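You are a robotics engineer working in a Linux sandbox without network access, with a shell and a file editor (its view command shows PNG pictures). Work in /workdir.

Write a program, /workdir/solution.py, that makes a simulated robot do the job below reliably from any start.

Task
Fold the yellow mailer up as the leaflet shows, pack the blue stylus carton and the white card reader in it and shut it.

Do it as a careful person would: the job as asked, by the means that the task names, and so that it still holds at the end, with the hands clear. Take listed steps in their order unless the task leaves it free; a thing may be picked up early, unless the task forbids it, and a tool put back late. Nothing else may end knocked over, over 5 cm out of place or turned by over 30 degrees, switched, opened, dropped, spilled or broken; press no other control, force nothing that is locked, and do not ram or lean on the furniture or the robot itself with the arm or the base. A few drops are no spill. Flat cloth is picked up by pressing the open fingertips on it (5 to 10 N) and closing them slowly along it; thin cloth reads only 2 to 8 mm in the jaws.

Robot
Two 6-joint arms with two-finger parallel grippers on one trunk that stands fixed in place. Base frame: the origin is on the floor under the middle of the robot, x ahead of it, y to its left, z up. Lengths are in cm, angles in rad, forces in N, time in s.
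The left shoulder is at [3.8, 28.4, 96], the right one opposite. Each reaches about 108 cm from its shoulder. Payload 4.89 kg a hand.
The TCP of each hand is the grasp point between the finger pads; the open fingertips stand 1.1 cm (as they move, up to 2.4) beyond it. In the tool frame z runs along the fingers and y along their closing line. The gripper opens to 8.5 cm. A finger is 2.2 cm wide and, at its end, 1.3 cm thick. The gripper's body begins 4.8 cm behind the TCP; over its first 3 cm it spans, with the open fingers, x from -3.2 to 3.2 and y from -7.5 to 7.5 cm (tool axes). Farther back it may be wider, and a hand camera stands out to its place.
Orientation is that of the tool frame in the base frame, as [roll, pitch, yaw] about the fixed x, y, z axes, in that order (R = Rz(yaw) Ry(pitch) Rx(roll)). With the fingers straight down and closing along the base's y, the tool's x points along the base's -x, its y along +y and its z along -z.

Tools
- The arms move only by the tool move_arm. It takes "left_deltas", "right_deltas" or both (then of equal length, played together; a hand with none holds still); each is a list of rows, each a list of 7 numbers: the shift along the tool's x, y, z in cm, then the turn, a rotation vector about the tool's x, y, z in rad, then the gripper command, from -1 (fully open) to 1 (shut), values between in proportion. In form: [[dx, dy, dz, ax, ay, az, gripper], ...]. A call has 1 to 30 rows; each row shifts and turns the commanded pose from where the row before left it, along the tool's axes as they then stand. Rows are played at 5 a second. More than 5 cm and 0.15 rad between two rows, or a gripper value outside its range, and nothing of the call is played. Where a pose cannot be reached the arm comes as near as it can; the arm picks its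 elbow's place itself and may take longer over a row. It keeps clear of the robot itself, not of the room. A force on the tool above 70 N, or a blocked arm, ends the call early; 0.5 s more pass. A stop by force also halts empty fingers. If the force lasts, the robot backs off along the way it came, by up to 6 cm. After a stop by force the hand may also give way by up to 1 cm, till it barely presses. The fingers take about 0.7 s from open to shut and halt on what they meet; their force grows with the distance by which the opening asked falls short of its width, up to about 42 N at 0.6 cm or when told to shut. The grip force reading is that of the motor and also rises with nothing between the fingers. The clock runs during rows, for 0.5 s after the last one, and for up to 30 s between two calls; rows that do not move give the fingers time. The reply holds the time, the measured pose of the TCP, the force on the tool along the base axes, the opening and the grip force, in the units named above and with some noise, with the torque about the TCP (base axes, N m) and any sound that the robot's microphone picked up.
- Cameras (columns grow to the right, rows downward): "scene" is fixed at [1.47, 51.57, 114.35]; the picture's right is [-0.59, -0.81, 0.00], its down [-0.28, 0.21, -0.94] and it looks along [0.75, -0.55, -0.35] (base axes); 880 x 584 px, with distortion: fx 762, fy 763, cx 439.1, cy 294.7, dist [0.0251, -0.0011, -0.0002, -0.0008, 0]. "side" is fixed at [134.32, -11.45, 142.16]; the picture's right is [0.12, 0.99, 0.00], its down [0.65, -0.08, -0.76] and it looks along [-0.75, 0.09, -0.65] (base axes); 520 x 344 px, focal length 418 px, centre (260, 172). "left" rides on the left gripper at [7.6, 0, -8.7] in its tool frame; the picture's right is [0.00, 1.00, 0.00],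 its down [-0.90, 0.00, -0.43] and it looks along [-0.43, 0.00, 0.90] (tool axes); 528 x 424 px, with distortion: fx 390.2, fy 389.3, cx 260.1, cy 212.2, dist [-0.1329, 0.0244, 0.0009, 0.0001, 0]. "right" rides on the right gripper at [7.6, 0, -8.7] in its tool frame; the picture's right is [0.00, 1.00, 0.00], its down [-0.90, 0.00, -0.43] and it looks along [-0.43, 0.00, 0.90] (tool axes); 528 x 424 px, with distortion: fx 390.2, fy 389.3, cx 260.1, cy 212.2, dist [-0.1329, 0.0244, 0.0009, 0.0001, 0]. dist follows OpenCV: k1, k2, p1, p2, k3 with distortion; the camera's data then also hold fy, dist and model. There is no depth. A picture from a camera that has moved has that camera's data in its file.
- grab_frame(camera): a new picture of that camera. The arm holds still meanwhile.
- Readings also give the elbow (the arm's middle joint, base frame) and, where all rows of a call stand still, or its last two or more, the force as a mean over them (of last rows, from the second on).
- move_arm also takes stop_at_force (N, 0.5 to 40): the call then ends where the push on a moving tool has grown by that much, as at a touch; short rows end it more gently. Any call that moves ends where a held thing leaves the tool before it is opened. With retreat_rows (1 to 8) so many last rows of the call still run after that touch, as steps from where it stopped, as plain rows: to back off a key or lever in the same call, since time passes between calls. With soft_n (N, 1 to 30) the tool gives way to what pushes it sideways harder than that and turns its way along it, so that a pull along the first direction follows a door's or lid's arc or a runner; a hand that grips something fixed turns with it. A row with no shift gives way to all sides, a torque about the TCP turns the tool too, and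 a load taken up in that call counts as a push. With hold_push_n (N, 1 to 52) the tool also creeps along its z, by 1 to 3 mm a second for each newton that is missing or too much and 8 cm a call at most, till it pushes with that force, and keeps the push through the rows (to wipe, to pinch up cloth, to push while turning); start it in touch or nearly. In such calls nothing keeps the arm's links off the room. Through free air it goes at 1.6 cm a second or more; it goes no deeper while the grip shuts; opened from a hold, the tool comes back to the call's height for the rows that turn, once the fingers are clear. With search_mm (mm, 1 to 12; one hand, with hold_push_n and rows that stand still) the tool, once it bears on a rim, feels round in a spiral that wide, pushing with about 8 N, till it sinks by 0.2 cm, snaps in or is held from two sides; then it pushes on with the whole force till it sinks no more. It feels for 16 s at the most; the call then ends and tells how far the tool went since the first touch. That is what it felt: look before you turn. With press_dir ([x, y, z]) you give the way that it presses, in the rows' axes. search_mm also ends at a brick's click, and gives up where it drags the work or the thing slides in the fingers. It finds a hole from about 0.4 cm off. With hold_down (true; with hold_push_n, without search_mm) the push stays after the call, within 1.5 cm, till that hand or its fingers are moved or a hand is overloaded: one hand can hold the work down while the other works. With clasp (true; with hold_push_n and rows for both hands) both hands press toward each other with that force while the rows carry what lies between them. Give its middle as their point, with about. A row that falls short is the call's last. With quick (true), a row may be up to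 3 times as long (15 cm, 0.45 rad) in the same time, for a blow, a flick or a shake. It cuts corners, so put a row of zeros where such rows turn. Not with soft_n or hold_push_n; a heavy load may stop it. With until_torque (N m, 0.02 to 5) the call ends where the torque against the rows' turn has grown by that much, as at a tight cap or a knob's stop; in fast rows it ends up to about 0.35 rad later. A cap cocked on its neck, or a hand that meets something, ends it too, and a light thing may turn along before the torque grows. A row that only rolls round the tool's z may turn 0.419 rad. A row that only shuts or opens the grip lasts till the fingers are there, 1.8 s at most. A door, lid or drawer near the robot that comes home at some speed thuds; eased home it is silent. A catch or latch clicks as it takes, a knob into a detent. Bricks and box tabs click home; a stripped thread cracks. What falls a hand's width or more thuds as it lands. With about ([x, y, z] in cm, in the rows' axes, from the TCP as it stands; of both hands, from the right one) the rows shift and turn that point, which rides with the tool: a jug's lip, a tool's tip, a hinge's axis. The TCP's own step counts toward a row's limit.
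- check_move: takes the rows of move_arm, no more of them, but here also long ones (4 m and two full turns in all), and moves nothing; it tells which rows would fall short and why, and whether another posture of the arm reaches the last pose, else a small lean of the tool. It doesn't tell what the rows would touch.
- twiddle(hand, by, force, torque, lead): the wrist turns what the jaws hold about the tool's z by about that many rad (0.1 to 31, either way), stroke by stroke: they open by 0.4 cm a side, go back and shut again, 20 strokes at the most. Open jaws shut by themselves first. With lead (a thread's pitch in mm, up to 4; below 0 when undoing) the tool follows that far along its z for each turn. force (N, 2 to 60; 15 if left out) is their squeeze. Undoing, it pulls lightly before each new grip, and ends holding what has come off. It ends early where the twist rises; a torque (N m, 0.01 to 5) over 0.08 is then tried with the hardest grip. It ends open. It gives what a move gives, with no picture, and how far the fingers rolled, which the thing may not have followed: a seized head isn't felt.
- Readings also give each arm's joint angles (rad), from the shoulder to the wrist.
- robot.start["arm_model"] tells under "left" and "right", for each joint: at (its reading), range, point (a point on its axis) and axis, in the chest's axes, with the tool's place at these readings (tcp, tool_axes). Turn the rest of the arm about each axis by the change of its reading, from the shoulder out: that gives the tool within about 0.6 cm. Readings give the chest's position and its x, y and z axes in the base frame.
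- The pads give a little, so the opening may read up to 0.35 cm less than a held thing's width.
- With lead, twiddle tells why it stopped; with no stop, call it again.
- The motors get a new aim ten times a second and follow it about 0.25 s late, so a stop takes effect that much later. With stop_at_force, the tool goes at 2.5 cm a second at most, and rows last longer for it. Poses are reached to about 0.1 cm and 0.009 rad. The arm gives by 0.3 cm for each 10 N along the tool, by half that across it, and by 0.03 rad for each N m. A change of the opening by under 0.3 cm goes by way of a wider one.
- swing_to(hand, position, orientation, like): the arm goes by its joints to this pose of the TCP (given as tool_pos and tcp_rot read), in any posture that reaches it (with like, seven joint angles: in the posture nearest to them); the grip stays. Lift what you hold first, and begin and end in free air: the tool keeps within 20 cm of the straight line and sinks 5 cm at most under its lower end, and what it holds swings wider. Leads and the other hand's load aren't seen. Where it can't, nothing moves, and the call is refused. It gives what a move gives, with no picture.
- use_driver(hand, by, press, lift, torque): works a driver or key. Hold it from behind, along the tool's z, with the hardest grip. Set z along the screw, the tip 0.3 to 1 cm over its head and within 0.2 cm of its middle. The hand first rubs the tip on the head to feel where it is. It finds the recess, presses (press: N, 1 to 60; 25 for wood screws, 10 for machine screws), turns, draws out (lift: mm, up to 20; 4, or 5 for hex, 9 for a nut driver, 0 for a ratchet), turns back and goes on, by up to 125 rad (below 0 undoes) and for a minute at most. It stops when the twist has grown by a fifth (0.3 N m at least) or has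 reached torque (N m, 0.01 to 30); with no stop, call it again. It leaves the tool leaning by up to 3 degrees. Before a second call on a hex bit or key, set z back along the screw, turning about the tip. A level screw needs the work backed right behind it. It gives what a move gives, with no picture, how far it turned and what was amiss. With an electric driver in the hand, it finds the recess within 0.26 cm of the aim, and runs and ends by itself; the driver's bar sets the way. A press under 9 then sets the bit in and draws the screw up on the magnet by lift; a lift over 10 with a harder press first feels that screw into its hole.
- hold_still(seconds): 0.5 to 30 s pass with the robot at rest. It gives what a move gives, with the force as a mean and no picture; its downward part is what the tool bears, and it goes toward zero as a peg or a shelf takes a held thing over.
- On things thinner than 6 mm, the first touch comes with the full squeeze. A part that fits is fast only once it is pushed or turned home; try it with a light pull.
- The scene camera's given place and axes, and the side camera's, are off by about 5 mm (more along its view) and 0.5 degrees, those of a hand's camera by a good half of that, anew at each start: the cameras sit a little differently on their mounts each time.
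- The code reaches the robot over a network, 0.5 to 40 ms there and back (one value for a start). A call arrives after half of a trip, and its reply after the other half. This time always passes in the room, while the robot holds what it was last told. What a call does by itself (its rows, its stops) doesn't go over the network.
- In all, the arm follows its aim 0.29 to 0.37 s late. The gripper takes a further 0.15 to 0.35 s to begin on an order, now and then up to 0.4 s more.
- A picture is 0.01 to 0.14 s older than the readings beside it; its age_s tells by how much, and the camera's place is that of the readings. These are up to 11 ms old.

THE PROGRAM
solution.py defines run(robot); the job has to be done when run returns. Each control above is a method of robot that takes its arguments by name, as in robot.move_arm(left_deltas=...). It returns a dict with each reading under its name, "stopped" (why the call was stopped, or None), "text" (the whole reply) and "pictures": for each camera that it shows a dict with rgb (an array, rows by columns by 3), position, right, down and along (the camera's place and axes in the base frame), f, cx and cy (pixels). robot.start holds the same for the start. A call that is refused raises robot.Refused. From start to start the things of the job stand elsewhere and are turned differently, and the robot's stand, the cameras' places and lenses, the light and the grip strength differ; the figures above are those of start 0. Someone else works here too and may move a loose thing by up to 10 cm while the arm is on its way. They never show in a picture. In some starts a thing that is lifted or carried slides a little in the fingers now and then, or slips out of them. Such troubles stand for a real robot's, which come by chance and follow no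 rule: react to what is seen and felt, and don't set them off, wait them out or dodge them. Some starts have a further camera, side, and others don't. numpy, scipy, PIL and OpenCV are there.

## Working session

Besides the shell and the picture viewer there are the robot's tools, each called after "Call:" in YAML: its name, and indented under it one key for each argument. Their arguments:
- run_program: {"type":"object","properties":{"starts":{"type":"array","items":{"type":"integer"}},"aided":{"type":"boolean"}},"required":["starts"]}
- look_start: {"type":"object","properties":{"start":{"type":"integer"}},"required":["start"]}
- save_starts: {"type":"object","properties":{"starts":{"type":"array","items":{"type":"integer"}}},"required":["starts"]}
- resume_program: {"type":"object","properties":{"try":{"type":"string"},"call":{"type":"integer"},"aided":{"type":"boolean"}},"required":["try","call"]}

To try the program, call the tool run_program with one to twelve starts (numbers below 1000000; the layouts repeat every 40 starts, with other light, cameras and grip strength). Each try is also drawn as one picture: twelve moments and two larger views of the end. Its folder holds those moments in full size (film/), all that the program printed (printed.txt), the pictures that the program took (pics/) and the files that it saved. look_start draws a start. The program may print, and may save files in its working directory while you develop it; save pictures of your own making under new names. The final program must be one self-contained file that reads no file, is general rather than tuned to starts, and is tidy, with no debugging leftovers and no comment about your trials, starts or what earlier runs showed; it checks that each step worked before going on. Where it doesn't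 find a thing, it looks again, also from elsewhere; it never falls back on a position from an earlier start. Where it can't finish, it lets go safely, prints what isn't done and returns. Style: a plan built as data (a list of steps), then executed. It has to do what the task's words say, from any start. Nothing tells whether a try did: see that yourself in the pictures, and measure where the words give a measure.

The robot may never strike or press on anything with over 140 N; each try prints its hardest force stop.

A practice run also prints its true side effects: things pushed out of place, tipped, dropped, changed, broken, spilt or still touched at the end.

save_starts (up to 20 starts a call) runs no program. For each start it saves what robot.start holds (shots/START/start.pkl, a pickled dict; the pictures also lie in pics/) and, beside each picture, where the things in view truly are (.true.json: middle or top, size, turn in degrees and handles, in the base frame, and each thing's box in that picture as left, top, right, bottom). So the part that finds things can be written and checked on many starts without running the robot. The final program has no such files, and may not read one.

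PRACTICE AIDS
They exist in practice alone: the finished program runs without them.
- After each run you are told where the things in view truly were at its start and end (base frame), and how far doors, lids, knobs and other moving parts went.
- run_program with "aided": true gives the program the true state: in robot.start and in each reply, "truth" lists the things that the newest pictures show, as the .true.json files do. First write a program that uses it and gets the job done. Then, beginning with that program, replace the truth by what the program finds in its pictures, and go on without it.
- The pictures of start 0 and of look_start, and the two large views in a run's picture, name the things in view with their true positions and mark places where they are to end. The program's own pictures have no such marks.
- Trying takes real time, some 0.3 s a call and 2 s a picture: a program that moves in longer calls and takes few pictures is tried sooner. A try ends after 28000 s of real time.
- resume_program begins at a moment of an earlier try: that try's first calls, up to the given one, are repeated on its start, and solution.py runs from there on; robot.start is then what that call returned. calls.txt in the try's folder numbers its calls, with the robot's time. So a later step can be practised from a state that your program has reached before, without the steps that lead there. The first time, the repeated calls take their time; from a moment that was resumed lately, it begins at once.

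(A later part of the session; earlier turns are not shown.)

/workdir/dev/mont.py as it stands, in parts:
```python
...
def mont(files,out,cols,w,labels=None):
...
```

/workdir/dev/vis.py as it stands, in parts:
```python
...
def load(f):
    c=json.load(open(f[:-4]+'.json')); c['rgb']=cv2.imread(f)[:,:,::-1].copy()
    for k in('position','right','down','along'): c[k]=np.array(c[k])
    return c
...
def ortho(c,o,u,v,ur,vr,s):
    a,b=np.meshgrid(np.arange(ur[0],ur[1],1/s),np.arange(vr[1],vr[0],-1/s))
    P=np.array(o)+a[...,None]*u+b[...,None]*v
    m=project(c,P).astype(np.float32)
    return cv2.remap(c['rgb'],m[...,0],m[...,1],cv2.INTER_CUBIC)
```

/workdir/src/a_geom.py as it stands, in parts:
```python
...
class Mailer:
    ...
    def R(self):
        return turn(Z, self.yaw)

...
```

```bash
cd /workdir && cat dev/job1.py
```

```text
READY={side:Pose(vec(side*19,-7,22),UPRIGHT,0.0) for side in NAME}
LOUD=True
def ramp(x,xs,ys): return float(np.interp(x,xs,ys))
class Job:
    def __init__(self,robot):
        self.spy=Spy(robot); self.rig=Rig(self.spy); self.look()
    def look(self):
        self.rig.picture('scene'); self.rig.picture('side'); self.mailer=self.spy.mailer()
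    def show(self,tag,*sides):
        self.spy.show(tag+' '+' '.join(f'F{NAME[s][0]}={np.round(self.mailer.R.T@self.rig.force(s),0)}' for s in sides))
    def base(self,path): return [self.mailer.to_base(p) for p in path]
    def own(self,side): return self.mailer.to_own(self.rig.pose(side))
    def aim(self,side): return self.mailer.to_own(self.rig.aim[side])
    def travel(self,side,*path,speed=FAST):
        if not self.rig.travel({side:self.base(path)},speed): raise Failed(f'travel missed {self.own(side).p} {path[-1].p}')
    def stroke(self,side,path,speed=SLOW,**kw):
        s=self.rig.play({side:self.base(path)},speed,**kw)
        return s
    def trace(self,side,path,every,speed=SLOW):
        if not LOUD: every=99
        for i in range(0,len(path),every):
            self.stroke(side,path[i:i+every],speed); self.show(f'  {i}',side)
    def rest(self,side):
        p=self.aim(side); self.travel(side,shifted(p,Z*max(0,14-p.p[2])),READY[side])
    def hold(self,side,point,R,width,force=30,high=14):
        drop=abs(R[2,0])*1.1+abs(R[2,1])*(width/2+.75)
        P=tips_at(vec(*point,CARD+drop),R,width)
        self.travel(side,shifted(P,high*Z),shifted(P,0.8*Z))
        self.stroke(side,[shifted(P,-.3*Z)],CREEP*2)
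        self.rig.push_down(side,force); self.show(f'hold',side)
    def let_go(self,side):
        p=self.own(side)._replace(width=self.rig.aim[side].width)
        self.travel(side,shifted(p,4*Z),speed=BRISK); self.rest(side)
    def slide(self,origin,yaw):
        for attempt in range(5):
            m=self.mailer; d=wrap(yaw-m.yaw)
            if abs(d)<3 and norm(m.origin-origin)<1: return
            n=int(np.ceil(abs(d)/70+1e-9)); d/=n
            mid=vec(0,6,0); c0=m.origin+m.R@mid; c1=origin+turn(Z,yaw)@mid
            at=lambda f: Mailer(c0+(c1-c0)*f-turn(Z,m.yaw+d*f)@mid,m.yaw+d*f)
            across=at(.5).R.T@-Y
            pairs=[((11.5,0),(-11.5,0)),((11,8),(-11,-2)),((6.5,14),(-7,-7)),((0,16),(0,-7.5)),((-6.5,14),(7,-7)),((-11,8),(11,-2))]
            pairs+=[p[::-1] for p in pairs]
            a,b=max(pairs,key=lambda p:unit(np.subtract(*p))@across[:2])
            R=at(.5).R.T@turn(Z,-90)@UPRIGHT
            P={RIGHT:tips_at(vec(*a,CARD),R),LEFT:tips_at(vec(*b,CARD),R)}
            self.rig.travel({s:[m.to_base(shifted(P[s],h*Z)) for h in(12,1)] for s in P})
            self.rig.play({s:[at(f).to_base(shifted(P[s],-.5*Z)) for f in[0,0,*np.linspace(0,1,12),1]] for s in P},1.2); self.show('sl',LEFT,RIGHT)
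            self.rig.travel({s:[at(1).to_base(shifted(P[s],h*Z)) for h in(2,10)] for s in P})
            self.look(); self.show('slid')
    def edge(self,folds,name,along):
        """free edge of a panel (outer face), the way out along it, and its outer normal"""
        m=self.mailer.refolded(folds); e,n=m.spot(name,PANELS[name].length,along)
        return e,unit(e-m.spot(name,0,along)[0]),n
    def on_edge(self,folds,name,along,R,press,depth):
        e,out,n=self.edge(folds,name,along)
        face=R[:,0]*-np.sign(R[:,0]@vec(*PANELS[name].out,0))
        return tips_at(e-out*press+R[:,2]*depth-face*1.1,R)
    def above_table(self,pose,gap=.15):
        low=(pose.p+pose.R[:,2]*tip_reach(0))[2]-tip_extent(pose.R,Z)
        return shifted(pose,pose.R[:,2]*max(0,gap-low)/pose.R[2,2])
    def pry(self,side,name,along,R,top=75):
        E=lambda a,press: self.on_edge({name:a},name,along,R,press,0)
        self.travel(side,shifted(E(0,-1),12*Z),shifted(E(0,-1),Z)); self.travel(side,E(0,-1),speed=SLOW)
        self.stroke(side,[E(0,.7)]*3,.3); self.show('press',side)
        self.stroke(side,[E(a,.7) for a in[1.5,3,5,7.5,*span(10,top,4)]]+[E(top,.7)]); self.show('top',side)
        self.stroke(side,[E(top,-.8),E(top,-3)],SLOW); self.show('pried'); self.mailer=self.spy.mailer(); self.need(name,22)
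    def front(self):
        U=3.2; self.hold(LEFT,(-1,2.8),lean(0,25,0),OPEN,35); self.mailer=self.spy.mailer()
        self.pry(RIGHT,'front',U,lean()); m=self.mailer; a0=m.folds['front']
        R=lean(0,-30); E=lambda a,press: self.above_table(self.on_edge({'front':a},'front',U,R,press,1.4))
        away=shifted(E(a0,0),-1.5*Y)
        self.travel(RIGHT,shifted(away,6*Z),away,speed=BRISK)
        P=lambda a: tips_on(*m.refolded({'front':a}).spot('front',4.3,U),lean(ramp(a,(90,150),(0,8)),ramp(a,(140,170),(-30,-18)),0,RIGHT))
        self.stroke(RIGHT,[E(a,ramp(a,(45,60),(.25,0))) for a in span(a0,58,4)]+[P(a) for a in span(62,130,8)])
        for i in range(2):
            self.stroke(RIGHT,[P(a) for a in span(130,162,5)]+[P(162)]*2); self.show('held',RIGHT)
            self.stroke(RIGHT,[P(a) for a in span(162,70,10)],BRISK); self.show('free')
            if i==0: self.stroke(RIGHT,[P(a) for a in span(70,130,10)],BRISK)
        self.rest(RIGHT); self.let_go(LEFT); self.look(); self.need('front',82)
    def pinch_pose(self,folds,name,radius,along,R,width=0.0):
        """R as for the panel standing upright"""
        m=self.mailer.refolded(folds); p,n=m.spot(name,radius,along); out=PANELS[name].out
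        return tips_at(p-n*CARD/2,m.placing(name)[0]@turn((out[1],-out[0],0),-90)@R,width)
    def back(self):
        self.hold(RIGHT,(4,.5),lean(30,0,90),4,35); self.mailer=m=self.spy.mailer()
        U=2.0
        self.travel(LEFT,READY[LEFT]._replace(p=vec(-12,18,22)))
        self.pry(LEFT,'tuck',3.5,lean()); m=self.mailer; a0=m.folds['tuck']
        R=lean(0,0,90,LEFT); W=5.5; D=2.3
        def E(a,press,w=W):
            e,out,n=self.edge({'tuck':a},'tuck',U); return tips_at(e-out*press-D*Z-Y*w/2,R,w)
        away=shifted(E(a0,0),.8*Y)
        self.travel(LEFT,shifted(away,8*Z),away,speed=BRISK)
        self.stroke(LEFT,[E(a,ramp(a,(60,85),(.25,0))) for a in span(a0,86,4)])
        G=lambda a: self.pinch_pose({'back':a,'lid':0,'tuck':max(0,86-a)},'tuck',5.18-D+.2,U,R)
        self.stroke(LEFT,[between(E(86,0),G(0),f) for f in(.3,.6,.8,1,1,1,1)]); self.show(f'pinched {self.rig.pose(LEFT).width}',LEFT)
        self.travel(RIGHT,shifted(self.aim(RIGHT),3*Z)); self.hold(RIGHT,(14.2,0),lean(40,0,90),7,35,3)
        self.stroke(LEFT,[G(a) for a in span(0,130,4)]+[G(130)],BRISK); self.show('swung',LEFT)
        self.stroke(LEFT,[G(a) for a in span(130,72,5)],2.0)
        self.stroke(LEFT,[G(72)._replace(width=5)]*5); self.show('open',LEFT)
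        self.travel(LEFT,shifted(self.aim(LEFT),6*Z)); self.mailer=m=self.spy.mailer(); a0=m.folds['back']-8
        P=lambda a: tips_on(*m.refolded({'back':a,'lid':0}).spot('back',ramp(a,(70,110,130),(15,7,4.5)),0),lean(ramp(a,(70,110),(22,10)),ramp(a,(55,90,110,140,165),(28,20,15,0,-5)),0,LEFT))
        self.travel(LEFT,shifted(P(a0),vec(-3,3,10)),P(a0))
        self.stroke(LEFT,[P(a) for a in span(a0,130,4)],BRISK); self.show('130',LEFT)
        for i in range(3):
            self.stroke(LEFT,[P(a) for a in span(130,162,5)]+[P(162)]*2); self.show('held',LEFT)
            self.stroke(LEFT,[P(a) for a in span(162,78,6)],BRISK); self.show('free')
            if i<2: self.stroke(LEFT,[P(a) for a in span(78,130,6)],BRISK)
        self.travel(LEFT,shifted(self.aim(LEFT),vec(-3,2,12)),shifted(self.aim(LEFT),vec(-22,0,12))); self.rest(LEFT); self.let_go(RIGHT); self.look(); self.show('back'); self.need('back',80)
    def ear_path(self,end,side):
        m=self.mailer; name=(end+' ear',side); a0=m.folds[name]
        if end=='back':
            R=lambda a: lean(ramp(a,(50,110),(45,25)),ramp(a,(-50,0,30,70),(20,8,-5,-22)),ramp(a,(10,90),(80,0)),side); h=2.7
        else:
            R=lambda a: lean(ramp(a,(0,60,140),(20,20,0)),ramp(a,(-50,0,60,140),(-15,-20,-15,-8)),0,side); h=-2.7
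        return lambda a: tips_on(*m.refolded({name:a}).spot(name,3.4,np.sign(h)*ramp(a,(20,85),(1.9,2.8))),R(a))
    def ear(self,end,side):
        self.mailer=self.spy.mailer(); P=self.ear_path(end,side); a0=self.mailer.folds[end+' ear',side]-18
        s=P(a0); self.travel(side,shifted(s,-9*s.R[:,2]),s)
        self.stroke(side,[P(a) for a in span(a0,160,7)]+[P(160)],1.0,stop_at_force=12); self.show('held',side)
        self.stroke(side,[P(a) for a in span(160,70,10)],BRISK)
        s=P(70); self.travel(side,shifted(s,-9*s.R[:,2]+side*X)); self.show(end); self.need((end+' ear',side),70)
    def need(self,name,a):
        if self.spy.mailer().folds[name]<a: raise Failed(name)
    def straddle(self,side):
        self.hold(side,(side*10.5,-.8),lean(0,-10),OPEN,35); self.mailer=self.spy.mailer()
    def upright(self,side):
        m=self.mailer=self.spy.mailer()
        P=lambda a: tips_on(*m.refolded({'front':a}).spot('front',4.3,side*3),lean(10,-30,0,side))
        self.travel(side,shifted(P(55),10*Z),P(55)); self.stroke(side,[P(a) for a in span(55,97,6)]+[P(97),P(70)]); self.travel(side,shifted(P(70),vec(side*8,0,20)))
        P=lambda a: tips_on(*m.refolded({'back':a,'lid':0}).spot('back',14.5,side*3),lean(10,ramp(a,(60,100),(32,10)),0,side))
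        self.travel(side,shifted(P(100),vec(side*8,0,14)),shifted(P(62),12*Z),P(62)); self.stroke(side,[P(a) for a in span(62,100,3)]+[P(100),P(80)],BRISK); self.show('upright')
        self.travel(side,shifted(P(80),12*Z),shifted(P(80),vec(side*20,0,12))); self.rest(side)
    def roll(self,side):
        outer,top,inner=[(n,side) for n in('outer','top','inner')]; V=-2.4
        def F(a,b): t=ramp(b,(30,130,180),(0,20,90)); return {outer:a,top:t,inner:b-t}
        if self.mailer.folds[inner]<20: self.pry(side,inner,V,lean(0,0,90,side),66)
        m=self.mailer
        B=lambda a: ramp(a,(0,50,88),(58,58,70))
        P=lambda a: self.above_table(tips_on(*m.refolded(F(a,B(a))).spot(inner,ramp(a,(25,72),(1.7,3.3)),ramp(a,(30,70),(V,0))),lean(ramp(a,(0,30),(35,28)),0,ramp(a,(30,68),(90,0)),side)))
        away=shifted(P(0),5*side*X)
        self.travel(side,shifted(away,6*Z),away,speed=BRISK)
        self.stroke(side,[P(0)]); self.show('under',side)
        self.trace(side,[P(a) for a in span(0,72,4)],6,1.0); self.need(outer,50)
        def G(a,b,spare):
            p,n=m.refolded(F(a,b)).spot(inner,3.6,0); R=lean(min(28,.6*(180-b)),0,0,side); across=unit(side*X-R[:,2]*(R[:,2]@(side*X)))
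            w=(8.97+spare-side*p[0])/abs(across[0])*ramp(a,(72,80),(0,1))
            return tips_at(p+across*w/2,R,w)
        path=[G(a,B(a),ramp(a,(80,88),(2,.8))) for a in span(74,88,2)]
        path+=[G(ramp(b,(70,100),(88,90)),b,ramp(b,(85,105),(.8,0))) for b in span(74,180,4)]
        for i in range(0,len(path),12): self.stroke(side,path[i:i+12],.5); self.show(f' r{i}',side)
        self.stroke(side,[G(90,180,0)]*2); self.show(f'rolled {self.rig.pose(side).width}',side)
    def lock(self,side):
        Q=lambda z,w: tips_at((side*8.5,2.6,z),lean(0,-40,0,side),1.0)._replace(width=w)
        self.stroke(side,[self.aim(side)._replace(width=1.25)]*2+[Q(2.6,1.25),Q(1.9,1.25)]+[Q(1.9,.85)]*4,1.0); self.show(f'leaned {self.rig.pose(side).width}',side)
        for w,f in((.85,20),(.85,30),(.85,42),(0,30),(1.4,40)):
            A=self.rig.aim[side]._replace(width=w)
            self.rig.play({side:[A]*8},CREEP,hold_push_n=f,press_dir=(A.R.T@-Z).tolist()); self.show(f'pressed {w} {f} {self.rig.pose(side).width} {self.own(side).p[2]-Q(0,0).p[2]:.2f}',side)
            if 'click' in self.rig.reading['text']: break
        self.rig.adopt(side); self.stroke(side,[shifted(self.aim(side),h*Z)._replace(width=w) for h,w in((.5,1.5),(1.5,1.5),(2,1.5),(2,3),(2,3))]); self.show('open',side)
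    def pinch_wall(self,side,v):
        P=tips_at((side*8.5,v,3),lean(0,-10,0,side))
        self.travel(side,P._replace(width=3),speed=BRISK); self.stroke(side,[P]*5); self.rig.push_down(side,20); self.show(f'wall held {self.rig.pose(side).width}',side)
    def unpinch(self,side,w=3):
        P=self.own(side)._replace(width=w); self.stroke(side,[self.aim(side)._replace(width=w)]*4); self.travel(side,shifted(P,-7*P.R[:,2]),speed=BRISK); self.rest(side)
    def item(self,name):
        self.look(); t=self.spy.T[name]; return vec(*t['centre'][:2],74.0),t['yaw']
    def draw_in(self,name,height,other=None):
        c,yaw=self.item(name); shoulder=vec(6,-42,74); r=norm(c-shoulder); wing=self.mailer.origin+self.mailer.R@vec(12.5,6,0)
        good=lambda p,spare: norm(p-shoulder)<89-spare and norm(p-wing)>21+spare
        if good(c,0): return
        def cost(p): return norm(p-c)+(0 if other is None else 5*max(0,12-min(norm(q-other) for q in np.linspace(c,p,12)[4:])))
        goal=min((vec(x,y,74) for x in range(72,96) for y in range(-24,0) if good(vec(x,y,74),2) and x+y>60),key=cost)
        out=unit(c-shoulder); R=turn(np.cross(out,Z),ramp(r,(88,106),(0,40)))@turn(Z,np.degrees(np.arctan2(out[1],out[0]))-90)@UPRIGHT
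        P=tips_on(c+height*Z,Z,R); way=goal-c
        self.rig.travel({RIGHT:[shifted(P,22*Z-8*out),shifted(P,10*Z-3*out),shifted(P,1*Z)]})
        self.rig.play({RIGHT:[shifted(P,-.25*Z)]*3+[shifted(P,way-.25*Z)]*2},1.0); self.show('drawn',RIGHT)
        self.rig.travel({RIGHT:[shifted(P,way+20*Z)]}); print('   wanted',c+way,'got',self.item(name))
    def fetch(self,name,across,width,v,twist,back,grip,fall):
        c,yaw=self.item(name); R=turn(Z,wrap(yaw+across,180)-90)@lean(0,back)
        P=tips_at(c+grip*Z,R,width)._replace(width=min(OPEN,width+3))
        self.rig.travel({RIGHT:[shifted(P,14*Z),shifted(P,3*Z)]}); self.rig.play({RIGHT:[P]+[P._replace(width=0)]*6},SLOW); self.show(f'grip {self.rig.pose(RIGHT).width}',RIGHT)
        self.rig.adopt(RIGHT); self.rig.travel({RIGHT:[shifted(self.rig.aim[RIGHT],14*Z)]}); self.mailer=self.spy.mailer()
        Q=tips_at((0,v,grip+CARD+fall),lean(0,back,twist),width)._replace(width=0)
        self.travel(RIGHT,shifted(Q,vec(20,-4,13)),shifted(Q,vec(0,-2,11)),shifted(Q,vec(0,-.5,7))); self.stroke(RIGHT,[shifted(Q,1.2*Z)],BRISK)
        self.stroke(RIGHT,[Q,Q],CREEP,stop_at_force=4); self.show(f'set {self.own(RIGHT).p-Q.p}',RIGHT)
        A=self.aim(RIGHT)._replace(width=width+.6); self.stroke(RIGHT,[A]*4); self.show(f'open {self.rig.pose(RIGHT).width}',RIGHT); self.travel(RIGHT,shifted(A,vec(0,-.3,7)),shifted(A,vec(0,-3,12)),speed=BRISK); self.where(name)
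    def where(self,name):
        c,yaw=self.item(name); m=self.mailer; self.show(f'{name} {m.R.T@(c-m.origin)} {wrap(yaw-m.yaw,180):.0f} z {self.spy.T[name]["centre"][2]}')
        if self.spy.T[name]["centre"][2]>75.5: raise Failed(name)
    def nudge(self):
        P=lambda v,z: tips_at((0,v+1.05,z),lean(0,-17),5)
        self.travel(RIGHT,P(-1,12),P(1.8,6),P(1.8,1.0),speed=BRISK); self.stroke(RIGHT,[P(.3,1.0)]*2,.4); self.show('pushed',RIGHT); self.travel(RIGHT,P(1,1),P(-1,12),speed=BRISK); self.where('blue stylus carton')
    def pack(self):
        self.draw_in('blue stylus carton',1.7,self.item('white card reader')[0])
        self.fetch('blue stylus carton',0,3.2,-.8,90,0,.8,.8); self.nudge()
        self.travel(RIGHT,shifted(READY[RIGHT],vec(5,8,4))); self.draw_in('white card reader',1.6); self.fetch('white card reader',90,6.6,2.55,0,-17,.7,.1); self.rest(RIGHT)
    def beside_lid(self,side,u,height,behind,width,out=50):
        """fingers astride the lid, the rear pad so far behind it"""
        m=self.mailer; p,n=m.spot('lid',height,side*u); R=m.placing('lid')[0]@turn(X,-90)@lean(out,0,90,side)
        return tips_at(p+n*(behind-width/2),R,width)
    def hold_lid(self,side):
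        P=lambda u,w: self.beside_lid(side,u,1.9,w/2-CARD/2,w,70)
        self.travel(side,shifted(P(20,4),8*Z),P(15,4)); self.travel(side,P(6.5,4),speed=BRISK)
        self.stroke(side,[P(6.5,0)]*5); self.show(f'lid held {self.rig.pose(side).width}',side)
    def free_lid(self,side):
        P=lambda u,w: self.beside_lid(side,u,1.9,w/2-CARD/2,w,70)
        self.stroke(side,[P(6.5,4)]*4); self.travel(side,P(16,4),shifted(P(18,4),4*Z),speed=BRISK); self.look(); self.show('freed')
    def tuck_path(self,side):
        m=self.mailer; R=lambda a: lean(10,ramp(a,(80,130),(0,-12)),90,side)
        return [tips_on(*m.refolded({'tuck':a}).spot('tuck',3.4,side*1.5),R(a)) for a in span(-8,138,8)]
    def fold_tuck(self,side):
        path=self.tuck_path(side)
        self.travel(side,shifted(path[0],vec(side*14,0,5)),shifted(path[0],4*Z),path[0]); self.stroke(side,path+path[-1:]); self.show('pushed',side)
        self.stroke(side,path[:6:-2]+[shifted(path[7],3*Z)],BRISK); self.travel(side,shifted(path[7],vec(side*14,0,4))); self.look(); self.show('tuck')
    def wing_path(self,side):
        m=self.mailer; name=('wing',side)
        return [tips_on(*m.refolded({name:a}).spot(name,3.4,5.0),lean(45,0,90,side)) for a in span(m.folds[name]-20,130,8)]
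    def fold_wing(self,side):
        path=self.wing_path(side)
        self.travel(side,shifted(path[0],vec(side*9,0,9)),shifted(path[0],vec(side*4,0,0)),path[0]); self.stroke(side,path); self.show('wing pushed',side)
        P=lambda u,b,w: self.beside_lid(side,u,3.7,b,w,48)
        self.stroke(side,[shifted(path[-1],side*6*X),P(12.5,.9,4)],BRISK); self.show('back off',side)
        self.stroke(side,[P(5.2,.9,4)]); self.show('in',side)
        self.stroke(side,[P(5.2,0,1.3)]*5,.35); self.show(f'flat {self.rig.pose(side).width}',side)
    def leave_lid(self,side,u=5.2,h=3.7,out=48,w=6.2):
        P=lambda u,b,w: self.beside_lid(side,u,h,b,w,out)
        self.stroke(side,[P(u,0,w)]*3,.35); self.show('opened',side)
        self.travel(side,P(u,.8,w+.8),P(15,.8,w+.8),speed=BRISK); self.travel(side,shifted(P(17,.8,w+.8),6*Z)); self.look(); self.show('left lid')
    def steady(self,side):
        R=lean(17,0,90,side); P=tips_at(vec(side*9.4,-.3,5.95),R,6.5)
        self.travel(side,shifted(P,vec(side*6,0,8)),shifted(P,Z)); self.stroke(side,[shifted(P,-.2*Z)],CREEP*2); self.rig.push_down(side,30); self.show('steady',side)
    def close_path(self,side):
        m=self.mailer; out=[]
        for tilt in[*span(m.folds['lid']+m.folds['back']-100,42,5),*span(44,58,1.5),*span(60,90,3)]:
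            wall=ramp(tilt,(0,20),(m.folds['back'],90)); k=m.refolded({'back':wall,'lid':tilt+90-wall,'tuck':ramp(tilt,(43,57),(56,112))})
            p,q=k.spot('lid',7.4,side*1.5)[0],k.spot('tuck',2.9,side*1.5)[0]
            back=np.clip(np.degrees(np.arctan2(q[2]-p[2],p[1]-q[1])),-30,10)
            w=min(8,norm(p-q)+ramp(tilt,(32,44,67,76),(3,0,0,2.5))); fore=vec(0,-cos(back),sin(back))
            out.append((k,tips_at(p+fore*w/2,lean(0,back,90,side),w)))
        return out
    def close(self,side):
        path=[p for k,p in self.close_path(side)]
        self.travel(side,shifted(path[0],vec(side*12,0,7)),shifted(path[0],6*Z),path[0])
        for i in range(0,len(path),5): self.stroke(side,path[i:i+5],.5); self.rig.picture('side'); self.show(f' c{i}',side)
        for d in(.3,.7):
            self.stroke(side,[shifted(path[-1],-d*Z)]*3,.3); self.show(f'pressed',side)
        self.stroke(side,[shifted(path[-1],1*Z)]*3,.3); self.show(f'lifted',side)
        self.stroke(side,[shifted(path[-1],8*Z)]*3,.7); self.show(f'lifted',side)
```

```bash
cd /workdir && cat dev/vis.py && cat dev/kin.py && cat dev/clear.py && cat dev/mont.py && ls dev runs shots/5 shots/5/pics && cat shots/5/pics/000_right.true.json | head -c 2500
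```

```text
import numpy as np,cv2,json
def load(f):
    c=json.load(open(f[:-4]+'.json')); c['rgb']=cv2.imread(f)[:,:,::-1].copy()
    for k in('position','right','down','along'): c[k]=np.array(c[k])
    return c
def project(c,P):
    q=(np.asarray(P)-c['position'])@np.column_stack([c['right'],c['down'],c['along']])
    z=q[...,2]; zz=np.where(z>0.1,z,0.1); x=q[...,0]/zz;y=q[...,1]/zz
    k1,k2,p1,p2,k3=c.get('dist',[0]*5); r=x*x+y*y
    s=1+r*(k1+r*(k2+r*k3))
    u=c['f']*(x*s+2*p1*x*y+p2*(r+2*x*x))+c['cx']; v=c.get('fy',c['f'])*(y*s+p1*(r+2*y*y)+2*p2*x*y)+c['cy']
    bad=(z<=0.1)|(r>1.6)
    return np.stack([np.where(bad,-1e4,u),np.where(bad,-1e4,v)],-1)
def ortho(c,o,u,v,ur,vr,s):
    a,b=np.meshgrid(np.arange(ur[0],ur[1],1/s),np.arange(vr[1],vr[0],-1/s))
    P=np.array(o)+a[...,None]*u+b[...,None]*v
    m=project(c,P).astype(np.float32)
    return cv2.remap(c['rgb'],m[...,0],m[...,1],cv2.INTER_CUBIC)
def axrot(a,t):
    x,y,z=a; c=np.cos(t); s=np.sin(t); k=1-c
    return np.array([[c+x*x*k,x*y*k-z*s,x*z*k+y*s],[y*x*k+z*s,c+y*y*k,y*z*k-x*s],[z*x*k-y*s,z*y*k+x*s,c+z*z*k]])
class Kin:
    def __init__(s,model,chest=(0,0,96)):
        J=[0,1,3,4,5,6]; s.J=J
        s.at=np.array(model['at'])[J]; s.rng=np.array(model['range'])[J]
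        s.pt=np.array(model['point'])[J]+chest; s.ax=np.array([unit(model['axis'][j]) for j in J])
        s.tcp=np.array(model['tcp'])+chest; s.R=Rot.from_matrix(np.array(model['tool_axes']).T).as_matrix()
    def fk(s,q):
        R=np.eye(3); t=np.zeros(3); P=[];A=[]
        for i in range(6):
            P.append(R@s.pt[i]+t); A.append(R@s.ax[i])
            r=axrot(s.ax[i],q[i]-s.at[i]); t=t+R@(s.pt[i]-r@s.pt[i]); R=R@r
        return R@s.tcp+t,R@s.R,np.array(P),np.array(A)
    def ik(s,p,R,q):
        q=np.array(q,float)
        for it in range(40):
            p0,R0,P,A=s.fk(q)
            e=np.r_[(p-p0)/30,Rot.from_matrix(R@R0.T).as_rotvec()]
            if np.linalg.norm(e)<1e-4: return q,True
            Jm=np.vstack([np.cross(A,p0-P).T/30,A.T])
            dq=Jm.T@np.linalg.solve(Jm@Jm.T+1e-4*np.eye(6),e)
            q+=dq*min(1,0.4/np.abs(dq).max())
        return q,False
import sys,pickle; sys.path.insert(0,'/workdir/src')
from a_geom import *
import numpy as np
np.set_printoptions(precision=2,suppress=True,linewidth=150)
def boxes(w):
    t=tip_reach(w); B={}
    def add(n,x,y,z,R=None,c=None): B[n]=(np.array([np.mean(x),np.mean(y),np.mean(z)]) if c is None else c,np.abs([x[1]-x[0],y[1]-y[0],z[1]-z[0]])/2,np.eye(3) if R is None else R)
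    for s,n in((1,'+'),(-1,'-')):
        add('pad'+n,(-1.1,1.1),(s*w/2,s*(w/2+.75)),(t-3.75,t))
        add('pad_b'+n,(-1.1,1.1),(s*(w/2+.7),s*(w/2+1.3)),(t-3.9,t-.7))
        add('knuckle'+n,(-1.35,1.35),(s*w/2,s*(w/2+3.0)),(t-5.5,t-4.1))
        a=np.array([0,s*(w/2+.9),t-4.4]); b=np.array([0,s*1.3,-8.1]); d=unit(a-b)
        add('link'+n,(-1.95,1.95),(-.65,.65),(0,norm(a-b)+1.2),np.column_stack([X,np.cross(d,X),d]),(a+b)/2)
        add('outer'+n,(-1.7,1.7),(s*5.9,s*7.4),(-9.2,-3.5))
    add('palm0',(-1.5,1.5),(-2.6,2.6),(-6.5,-4.8)); add('palm',(-2,2),(-6,6),(-9.3,-6.5))
    for k in range(2):
        add(f'body{k}',(-3.3,3.3),(-3.3,3.3),(-20,-8.8),turn(Z,45*k))
        add(f'wrist{k}',(-4.2,4.2),(-4.2,4.2),(-30,-18.5),turn(Z,45*k))
    add('cam',(-1.4,1.4),(-1.4,1.4),(-1.4,1.4),turn(Y,-25),np.array([7.9,0,-9.6])); add('stick',(3,7),(-.7,.7),(-12,-10))
    add('box',(-5.6,-3),(-1.6,1.6),(-11.7,-7.6))
    return B
_g=np.linspace(-1,1,7); _S=np.array([(a,b,c) for a in _g for b in _g for c in _g if max(abs(a),abs(b),abs(c))==1])
def wb(pose): return {n:(pose.p+pose.R@c,h,pose.R@R) for n,(c,h,R) in boxes(pose.width).items()}
def pts(b): return b[0]+(_S*b[1])@b[2].T
def sdf(b,P):
    q=np.abs((P-b[0])@b[2])-b[1]; return np.linalg.norm(np.maximum(q,0),axis=1)+np.minimum(q.max(1),0)
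_PP={}
for n,p in PANELS.items():
    o=np.array(p.outline,np.float32); g=np.array([(a,b) for a in np.arange(o[:,0].min(),o[:,0].max()+.01,.4) for b in np.arange(o[:,1].min(),o[:,1].max()+.01,.4) if cv2.pointPolygonTest(o,(float(a),float(b)),False)>=0])
    e=np.vstack([np.linspace(a,b,int(norm(a-b)/.25)+2) for a,b in zip(o,np.roll(o,-1,0))]); g=np.vstack([g,e]); _PP[n]=np.c_[g,np.full(len(g),CARD/2)]
def cloud(m):
    C={}
    for n in PANELS: R,t=m.placing(n); C[n]=_PP[n]@R.T+t
    return C
def vs_mailer(pose,m,C=None):
    C=C or cloud(m); out=[]; names=list(C); P=np.vstack([C[n] for n in names]); idx=np.cumsum([0]+[len(C[n]) for n in names])[:-1]
    for k,b in wb(pose).items():
        d=np.minimum.reduceat(sdf(b,P),idx)-CARD/2
        out+=[(x,k,n) for x,n in zip(d,names)]
        out.append((b[0][2]-np.abs(b[2][2])@b[1],k,'table'))
    return sorted(out,key=lambda x:x[0])
def vs_hand(a,b):
    A,B=wb(a),wb(b); kb=list(B); P=np.vstack([pts(B[k]) for k in kb]); best=(99,)
    for k,x in A.items():
        d=sdf(x,P); i=d.argmin()
        if d[i]<best[0]: best=(d[i],k,kb[i//len(_S)])
    return best
def nm(n): return n if isinstance(n,str) else n[0]+'LR'[n[1]>0]
def report(tag,pose,m,other=None,skip=(),n=3):
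    v=[x for x in vs_mailer(pose,m) if not(x[1].startswith('pad') and (x[2] in skip))]; seen=set(); o=[]
    for d,k,p in v:
        if p not in seen: seen.add(p); o.append(f'{k}/{nm(p)} {d:.1f}')
    s=' ; '.join(o[:n])
    if other is not None: d,a,b=vs_hand(pose,other); s+=f' || {a}/{b} {d:.1f}'
    print(tag,s)
exec(open('/workdir/dev/kin.py').read().replace('Rot.','Rotation.'))
_am=pickle.load(open('/workdir/shots/0/start.pkl','rb'))['arm_model']; KIN={s:Kin(_am[NAME[s]]) for s in NAME}
def reach(side,pose,origin=(60,12,74)):
    P=Mailer(origin,-90).to_base(pose); k=KIN[side]; q=k.at.copy(); p0,R0=k.fk(q)[:2]; w=rotvec(P.R@R0.T)
    for f in(.25,.5,.75,1): q,ok=k.ik(p0+(P.p-p0)*f,Rotation.from_rotvec(w*f).as_matrix()@R0,q)
    return ok and bool(np.all((q>k.rng[:,0])&(q<k.rng[:,1]))),q
def draw(m,poses,out,views=((25,-110),(25,-20),(89,-90)),S=14,size=(520,520),ctr=(0,3,8)):
    F=[]
    for n,p in PANELS.items():
        R,t=m.placing(n); F.append((np.c_[np.array(p.outline),np.full(len(p.outline),CARD/2)]@R.T+t,(40,190,240)))
    for i,pose in enumerate(poses):
        for c,h,R in wb(pose).values():
            for ax in range(3):
                for s in(-1,1):
                    q=np.zeros((4,3)); q[:,ax]=s; q[:,(ax+1)%3]=(-1,1,1,-1); q[:,(ax+2)%3]=(-1,-1,1,1); F.append((c+(q*h)@R.T,((200,130,110),(120,120,210))[i%2]))
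    ims=[]
    for el,az in views:
        d=vec(cos(el)*cos(az),cos(el)*sin(az),sin(el)); r=unit(np.cross(Z,d)); up=np.cross(d,r)
        im=np.full((*size,3),255,np.uint8); zb=np.full(size,-1e9); yy,xx=np.mgrid[:size[0],:size[1]]
        for P,col in F:
            P=P-ctr; q=np.c_[size[1]/2+S*P@r,size[0]/2-S*P@up]; nrm=sum(np.cross(a,b) for a,b in zip(P,np.roll(P,-1,0))); nrm=unit(nrm)
            if abs(nrm@d)<1e-2: continue
            k=np.zeros(size,np.uint8); cv2.fillPoly(k,[q.round().astype(np.int32)],1); cv2.polylines(k,[q.round().astype(np.int32)],True,2)
            i=np.nonzero(k); z=np.clip((nrm@P[0]-(i[1]-size[1]/2)/S*(nrm@r)+(i[0]-size[0]/2)/S*(nrm@up))/(nrm@d),(P@d).min(),(P@d).max()); ok=z>zb[i]
            i=(i[0][ok],i[1][ok]); zb[i]=z[ok]; im[i]=np.array(col)*(0.55+0.45*abs(nrm@unit(vec(.3,-.5,.8))))*np.where(k[i]==2,.4,1)[:,None]
        ims.append(im)
    im=np.hstack(ims)
    if out: cv2.imwrite(out,im)
    return im
import sys,cv2,numpy as np
def mont(files,out,cols,w,labels=None):
    ims=[]
    for i,f in enumerate(files):
        im=cv2.imread(f) if isinstance(f,str) else f
        h=int(im.shape[0]*w/im.shape[1])
        im=cv2.resize(im,(w,h),interpolation=cv2.INTER_AREA)
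        cv2.putText(im,labels[i] if labels else str(i),(4,16),0,0.55,(0,255,0),2)
        ims.append(im)
    H=max(i.shape[0] for i in ims)
    ims=[np.pad(i,((0,H-i.shape[0]),(0,0),(0,0))) for i in ims]
    while len(ims)%cols: ims.append(ims[0]*0)
    cv2.imwrite(out,np.vstack([np.hstack(ims[i:i+cols]) for i in range(0,len(ims),cols)]))
if __name__=='__main__':
    fs=sys.argv[4:]
    mont(fs,sys.argv[1],int(sys.argv[2]),int(sys.argv[3]),[f.split('/')[-1][:-4] for f in fs])
dev:
clear.py
d1.py
d2.py
d3.py
d4.py
e1.py
e2.py
e3.py
e4.py
job1.py
job1_034.py
kin.py
lib0.py
mk.sh
mont.py
r.py
summ.py
vis.py

runs:
003_start0
004_start17
005_start17
006_start17
007_start17
008_start17
009_start17
010_start5
011_start5
012_start5
013_start5
014_start5
015_start5
016_start5
017_start5
018_start5
019_start5
020_start5
021_start5
022_start5
023_start5
024_start5
025_start5
026_start5
027_start5
028_start5
029_start5
030_start5
031_start5
032_start5
033_start5
034_start5

shots/5:
pics
start.pkl

shots/5/pics:
000_left.json
000_left.png
000_left.true.json
000_right.json
000_right.png
000_right.true.json
000_scene.json
000_scene.png
000_scene.true.json
000_side.json
000_side.png
000_side.true.json
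{"time_s": 0.0, "things": [{"name": "yellow mailer", "centre": [63.9, 6.0, 74.1], "size": [17.6, 10.3, 0.3], "yaw": -26.0, "tilt": 0, "foot_top_z": [74.0, 74.3], "box": [463, 76, 540, 221]}, {"name": "blue stylus carton", "centre": [102.6, -7.3, 74.8], "size": [13.0, 3.2, 1.7], "yaw": -114.0, "tilt": 0, "foot_top_z": [74.0, 75.7], "box": [324, 390, 424, 442]}, {"name": "yellow mailer inside", "top": [64.1, 6.3, 74.3], "size": [13.2, 7.6], "yaw": -26.0}, {"name": "white card reader", "centre": [87.1, 9.8, 74.8], "size": [6.6, 4.2, 1.6], "yaw": -92.0, "tilt": 0, "foot_top_z": [74.0, 75.6], "box": [499, 304, 538, 341]}, {"name": "yellow mailer right front ear", "centre": [70.0, -5.9, 74.1], "handles": [[71.7, -6.3, 74.1]], "moves": "turns", "axis": [-0.44, -0.9, 0.0], "pivot": [67.9, -5.1, 74.1], "now": -0.0, "shut_open": [90.0, 0.0], "box": [407, 151, 467, 214]}, {"name": "yellow mailer front wall", "centre": [60.4, -1.2, 74.1], "moves": "turns", "axis": [-0.9, 0.44, 0.0], "pivot": [61.6, 1.3, 74.1], "now": 0.0, "shut_open": [90.0, 0.0], "box": [414, -13, 540, 178]}, {"name": "yellow mailer right outer wall", "centre": [74.4, 0.8, 74.1], "moves": "turns", "axis": [-0.44, -0.9, 0.0], "pivot": [71.8, 2.1, 74.1], "now": -0.0, "shut_open": [90.0, 0.0], "box": [430, 178, 540, 267]}, {"name": "yellow mailer right wall top", "centre": [77.3, -0.7, 74.1], "moves": "turns", "axis": [-0.44, -0.9, 0.0], "pivot": [77.0, -0.5, 74.1], "now": -0.0, "shut_open": [90.0, 0.0], "box": [430, 229, 503, 270]}, {"name": "yellow mailer right inner wall", "centre": [80.2, -2.0, 74.1], "handles": [[82.0, -3.0, 74.1]], "moves": "turns", "axis": [-0.44, -0.9, 0.0], "pivot": [77.6, -0.8, 74.1], "now": -0.0, "shut_open": [90.0, 0.0], "box": [409, 233, 499, 305]}, {"name": "yellow mailer left lid wing",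 "centre": [62.1, 24.6, 74.1], "handles": [[60.8, 26.4, 74.1]], "moves": "turns", "axis": [0.44, 0.9, 0.0], "pivot": [63.9, 23.5, 74.1], "now": 0.0, "shut_open": [90.0, 0.0]}, {"name": "yellow mailer tuck flap", "centre": [74.2, 27.0, 74.1], "handles": [[75.0, 28.6, 74.1]], "moves": "turns", "axis": [0.9, -0.44, 0.0], "pivot": [73.1, 24.7, 74.1], "now": -0.0, "shut_open": [90.0, 0.0]}, {"name": "yellow mailer left front ear", "centre": [50.8, 3.6, 74.1], "handles": [[49.4, 4.7, 74.1]], "moves": "turns", "axis": [0.44, 0.9, 0.0], "pivot": [52.7, 2.4, 74.1], "now": -0.0, "shut_open": [90.0, 0.0]}, {"name": "yellow mailer lid", "centre": [70.9, 20.3, 74.1], "moves": "turns", "axis": [0.9, -0.4
```

View /workdir/start0/pics/000_scene.png

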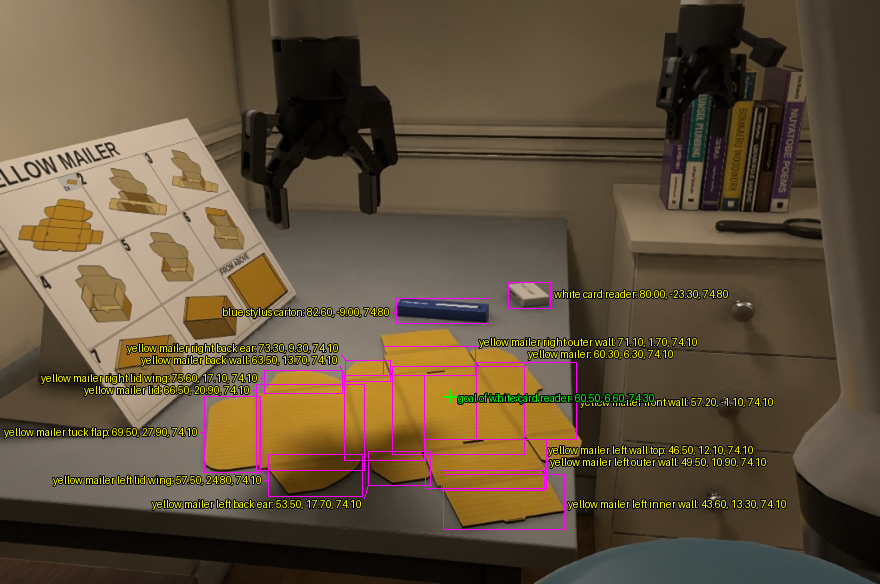

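View /workdir/start0/pics/000_left.png

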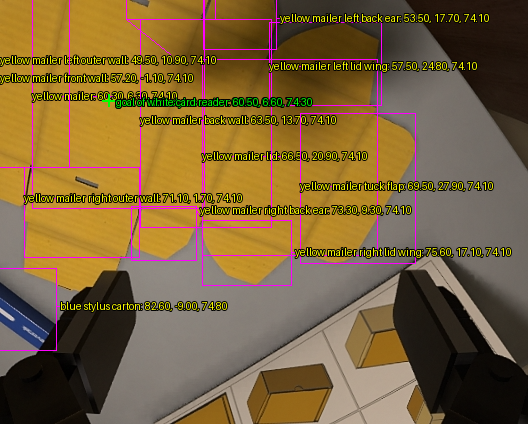

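```bash
cd /workdir && cat > dev/lay.py <<'E'
import sys,json,glob,os; sys.path[:0]=['/workdir/src','/workdir/dev']
from a_geom import *
from vis import *
from mont import mont
def truth(s):
    T={}
    for f in glob.glob(f'/workdir/shots/{s}/pics/*.true.json'):
        for t in json.load(open(f))['things']: T[t['name']]=t
    return T
if __name__=='__main__':
  ims=[]
  for s in range(40):
    T=truth(s); f=f'/workdir/shots/{s}/pics/000_side.png'
    if not os.path.exists(f): f=f.replace('side','scene')
    im=ortho(load(f),(0,0,74),-Y,X,(-55,45),(30,125),2.4)[:,:,::-1].copy()
    im=np.clip(im*(110/max(30,np.median(im[110:170,100:160]))),0,255).astype(np.uint8)
    px=lambda p:(int((55-p[1])*2.4),int((125-p[0])*2.4))
    for x in range(40,125,20):
        for y in range(-40,55,20): cv2.circle(im,px((x,y)),1,(0,0,255),-1)
    ims.append(im)
  mont(ims,'/workdir/pics/lay.png',8,240)
E
python3 dev/lay.py
```

```text
(no output)
```

View /workdir/pics/lay.png

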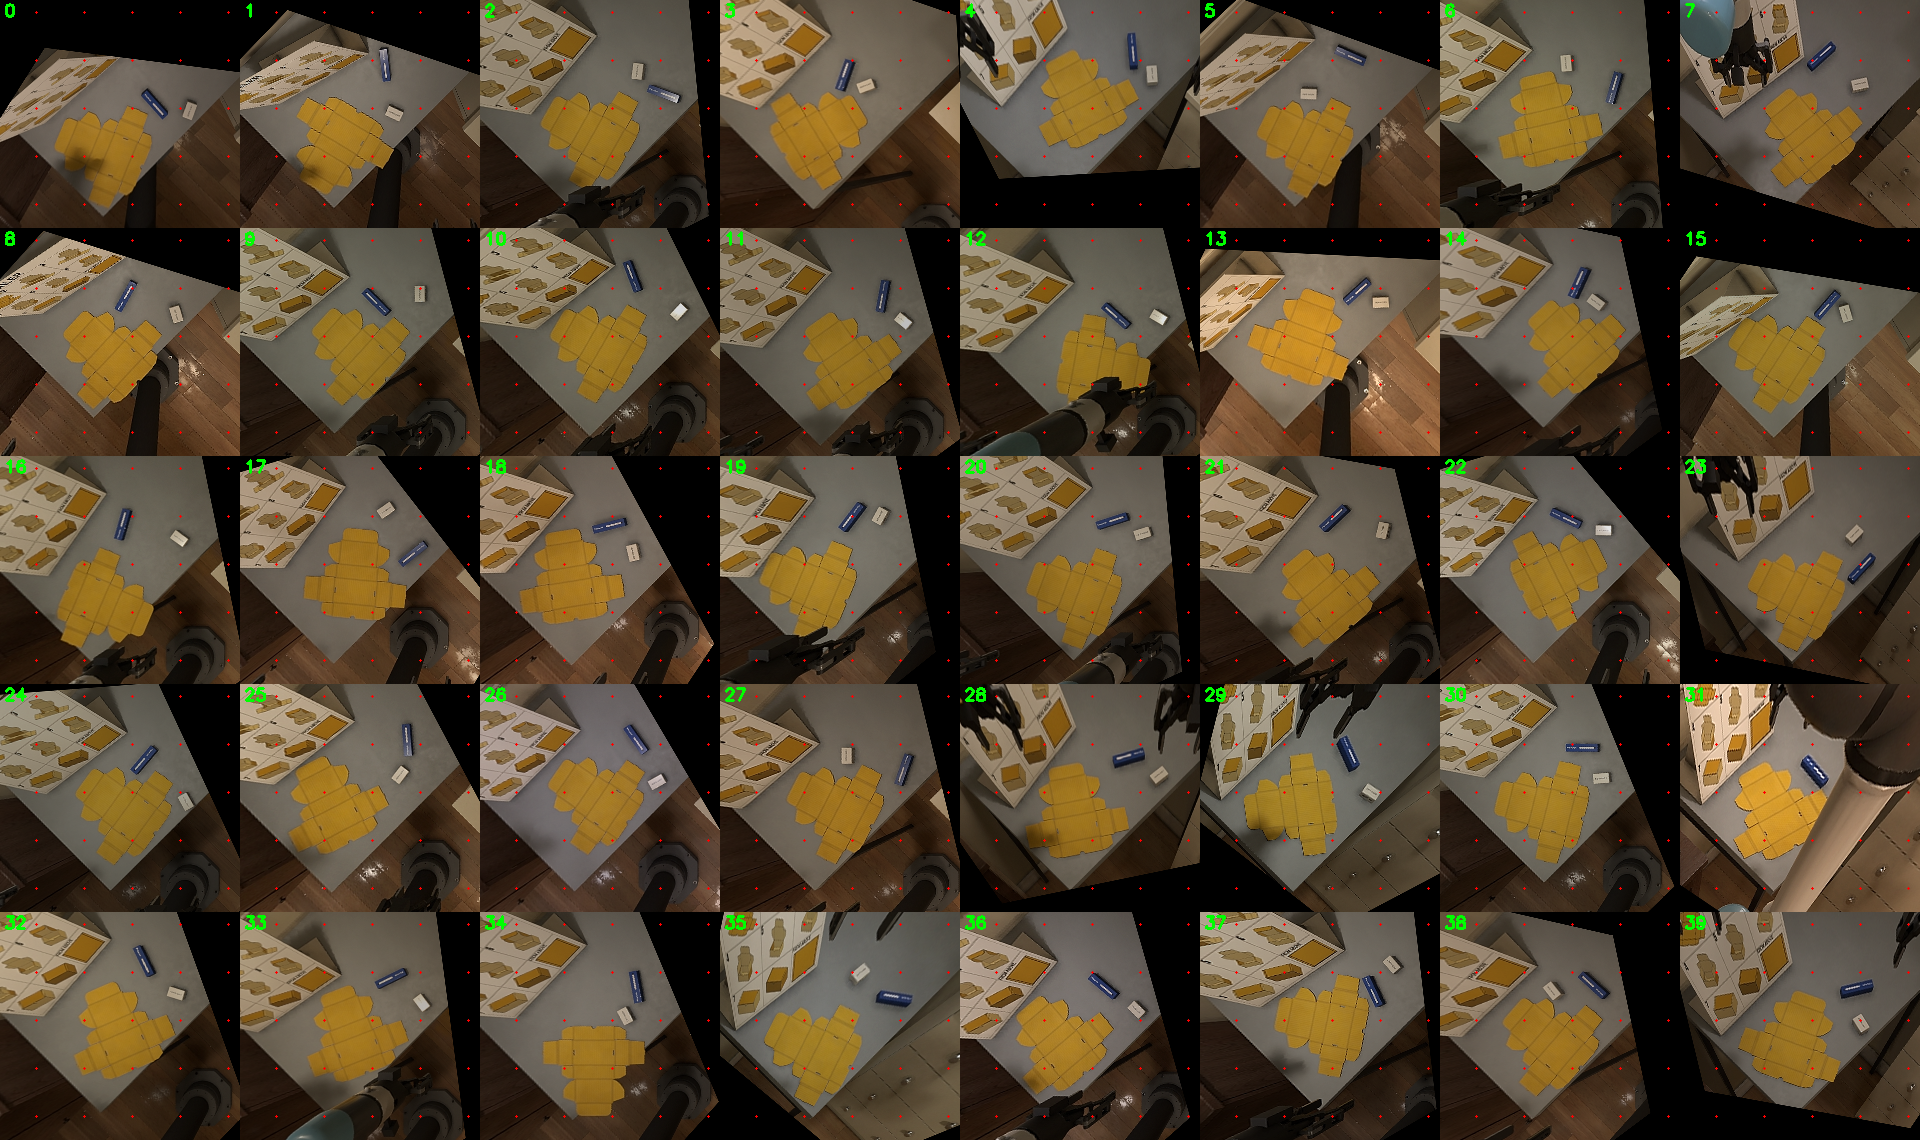

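```bash
cd /workdir && cat > /tmp/a.py <<'E'
import sys,pickle; sys.path[:0]=['/workdir/src','/workdir/dev']
from a_geom import *
from lay import truth
np.set_printoptions(precision=2,suppress=True,linewidth=170)
rows=[]
for s in range(40):
    st=pickle.load(open(f'shots/{s}/start.pkl','rb'))
    for n in('left','right'):
        c=st['pictures'][n]; R=Rotation.from_euler('xyz',st[n+'_tcp_rot']).as_matrix()
        rows.append([*(R.T@(np.array(c['position'])-st[n+'_tool_pos'])),*(R.T@c['along']),c['f'],c['cx'],c['cy'],c['dist'][0],*c['rgb'].shape[:2]])
    T=truth(s)
    if s<40: print(s,T['yellow mailer']['centre'],T['yellow mailer']['yaw'],end=' | ' if s%4<3 else '\n')
rows=np.array(rows); print(rows.min(0)); print(rows.max(0)); print(st['pictures']['left']['rgb'].dtype, st.keys())
E
python3 /tmp/a.py; head -5 runs/034_start5/calls.txt; ls runs/034_start5/pics | head -8
```

```text
0 [60.3, 6.3, 74.1] -23.0 | 1 [70.5, 11.4, 74.1] 59.0 | 2 [66.8, 2.6, 74.1] -30.0 | 3 [67.2, 19.0, 74.1] -148.0
4 [77.4, 1.7, 74.1] -63.0 | 5 [63.9, 6.0, 74.1] -26.0 | 6 [69.1, 7.2, 74.1] -77.0 | 7 [64.1, -1.9, 74.1] -51.0
8 [68.6, 5.3, 74.1] -43.0 | 9 [69.2, 1.8, 74.1] -43.0 | 10 [73.3, -0.1, 74.1] -30.0 | 11 [65.8, -1.5, 74.1] -55.0
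12 [67.7, 2.1, 74.1] 170.0 | 13 [74.3, 14.1, 74.1] -110.0 | 14 [72.5, -3.7, 74.1] -47.0 | 15 [69.5, 9.8, 74.1] -33.0
16 [66.6, 16.9, 74.1] 157.0 | 17 [69.0, 7.1, 74.1] -96.0 | 18 [68.4, 15.7, 74.1] -81.0 | 19 [68.9, 11.8, 74.1] -23.0
20 [65.0, 2.1, 74.1] -21.0 | 21 [62.7, -1.0, 74.1] -50.0 | 22 [73.3, 11.4, 74.1] -153.0 | 23 [63.8, 1.5, 74.1] -27.0
24 [69.4, -1.2, 74.1] -36.0 | 25 [69.7, 13.1, 74.1] -63.0 | 26 [74.2, 2.1, 74.1] -35.0 | 27 [70.9, 1.6, 74.1] -27.0
28 [64.6, 6.1, 74.1] -79.0 | 29 [75.1, 10.2, 74.1] 8.0 | 30 [71.9, 6.3, 74.1] -14.0 | 31 [66.5, 12.5, 74.1] -61.0
32 [70.7, 2.5, 74.1] -67.0 | 33 [68.9, 6.1, 74.1] -69.0 | 34 [67.2, 7.2, 74.1] 90.0 | 35 [64.1, 10.7, 74.1] -27.0
36 [66.4, 10.4, 74.1] -49.0 | 37 [77.9, -2.9, 74.1] -11.0 | 38 [67.5, 3.9, 74.1] -40.0 | 39 [65.2, 9.7, 74.1] -110.0
[  7.56  -0.06  -8.84  -0.43  -0.     0.9  390.2  260.1  212.2   -0.13 424.   528.  ]
[  7.7    0.07  -8.54  -0.43   0.     0.9  390.2  260.1  212.2   -0.13 424.   528.  ]
uint8 dict_keys(['stopped', 'text', 't', 'left_tool_pos', 'left_tcp_rot', 'left_ft_force', 'left_torque', 'left_width', 'left_gripper_force', 'left_joint angles', 'left_elbow', 'right_tool_pos', 'right_tcp_rot', 'right_ft_force', 'right_torque', 'right_width', 'right_gripper_force', 'right_joint angles', 'right_elbow', 'chest position', 'chest axes', 'pictures', 'arm_model'])
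1 0.1 s grab_frame
2 0.2 s grab_frame
3 3.5 s move_arm
4 9.6 s move_arm
5 11.3 s move_arm
296_side.json
296_side.png
297_scene.json
297_scene.png
298_side.json
298_side.png
306_scene.json
306_scene.png
```

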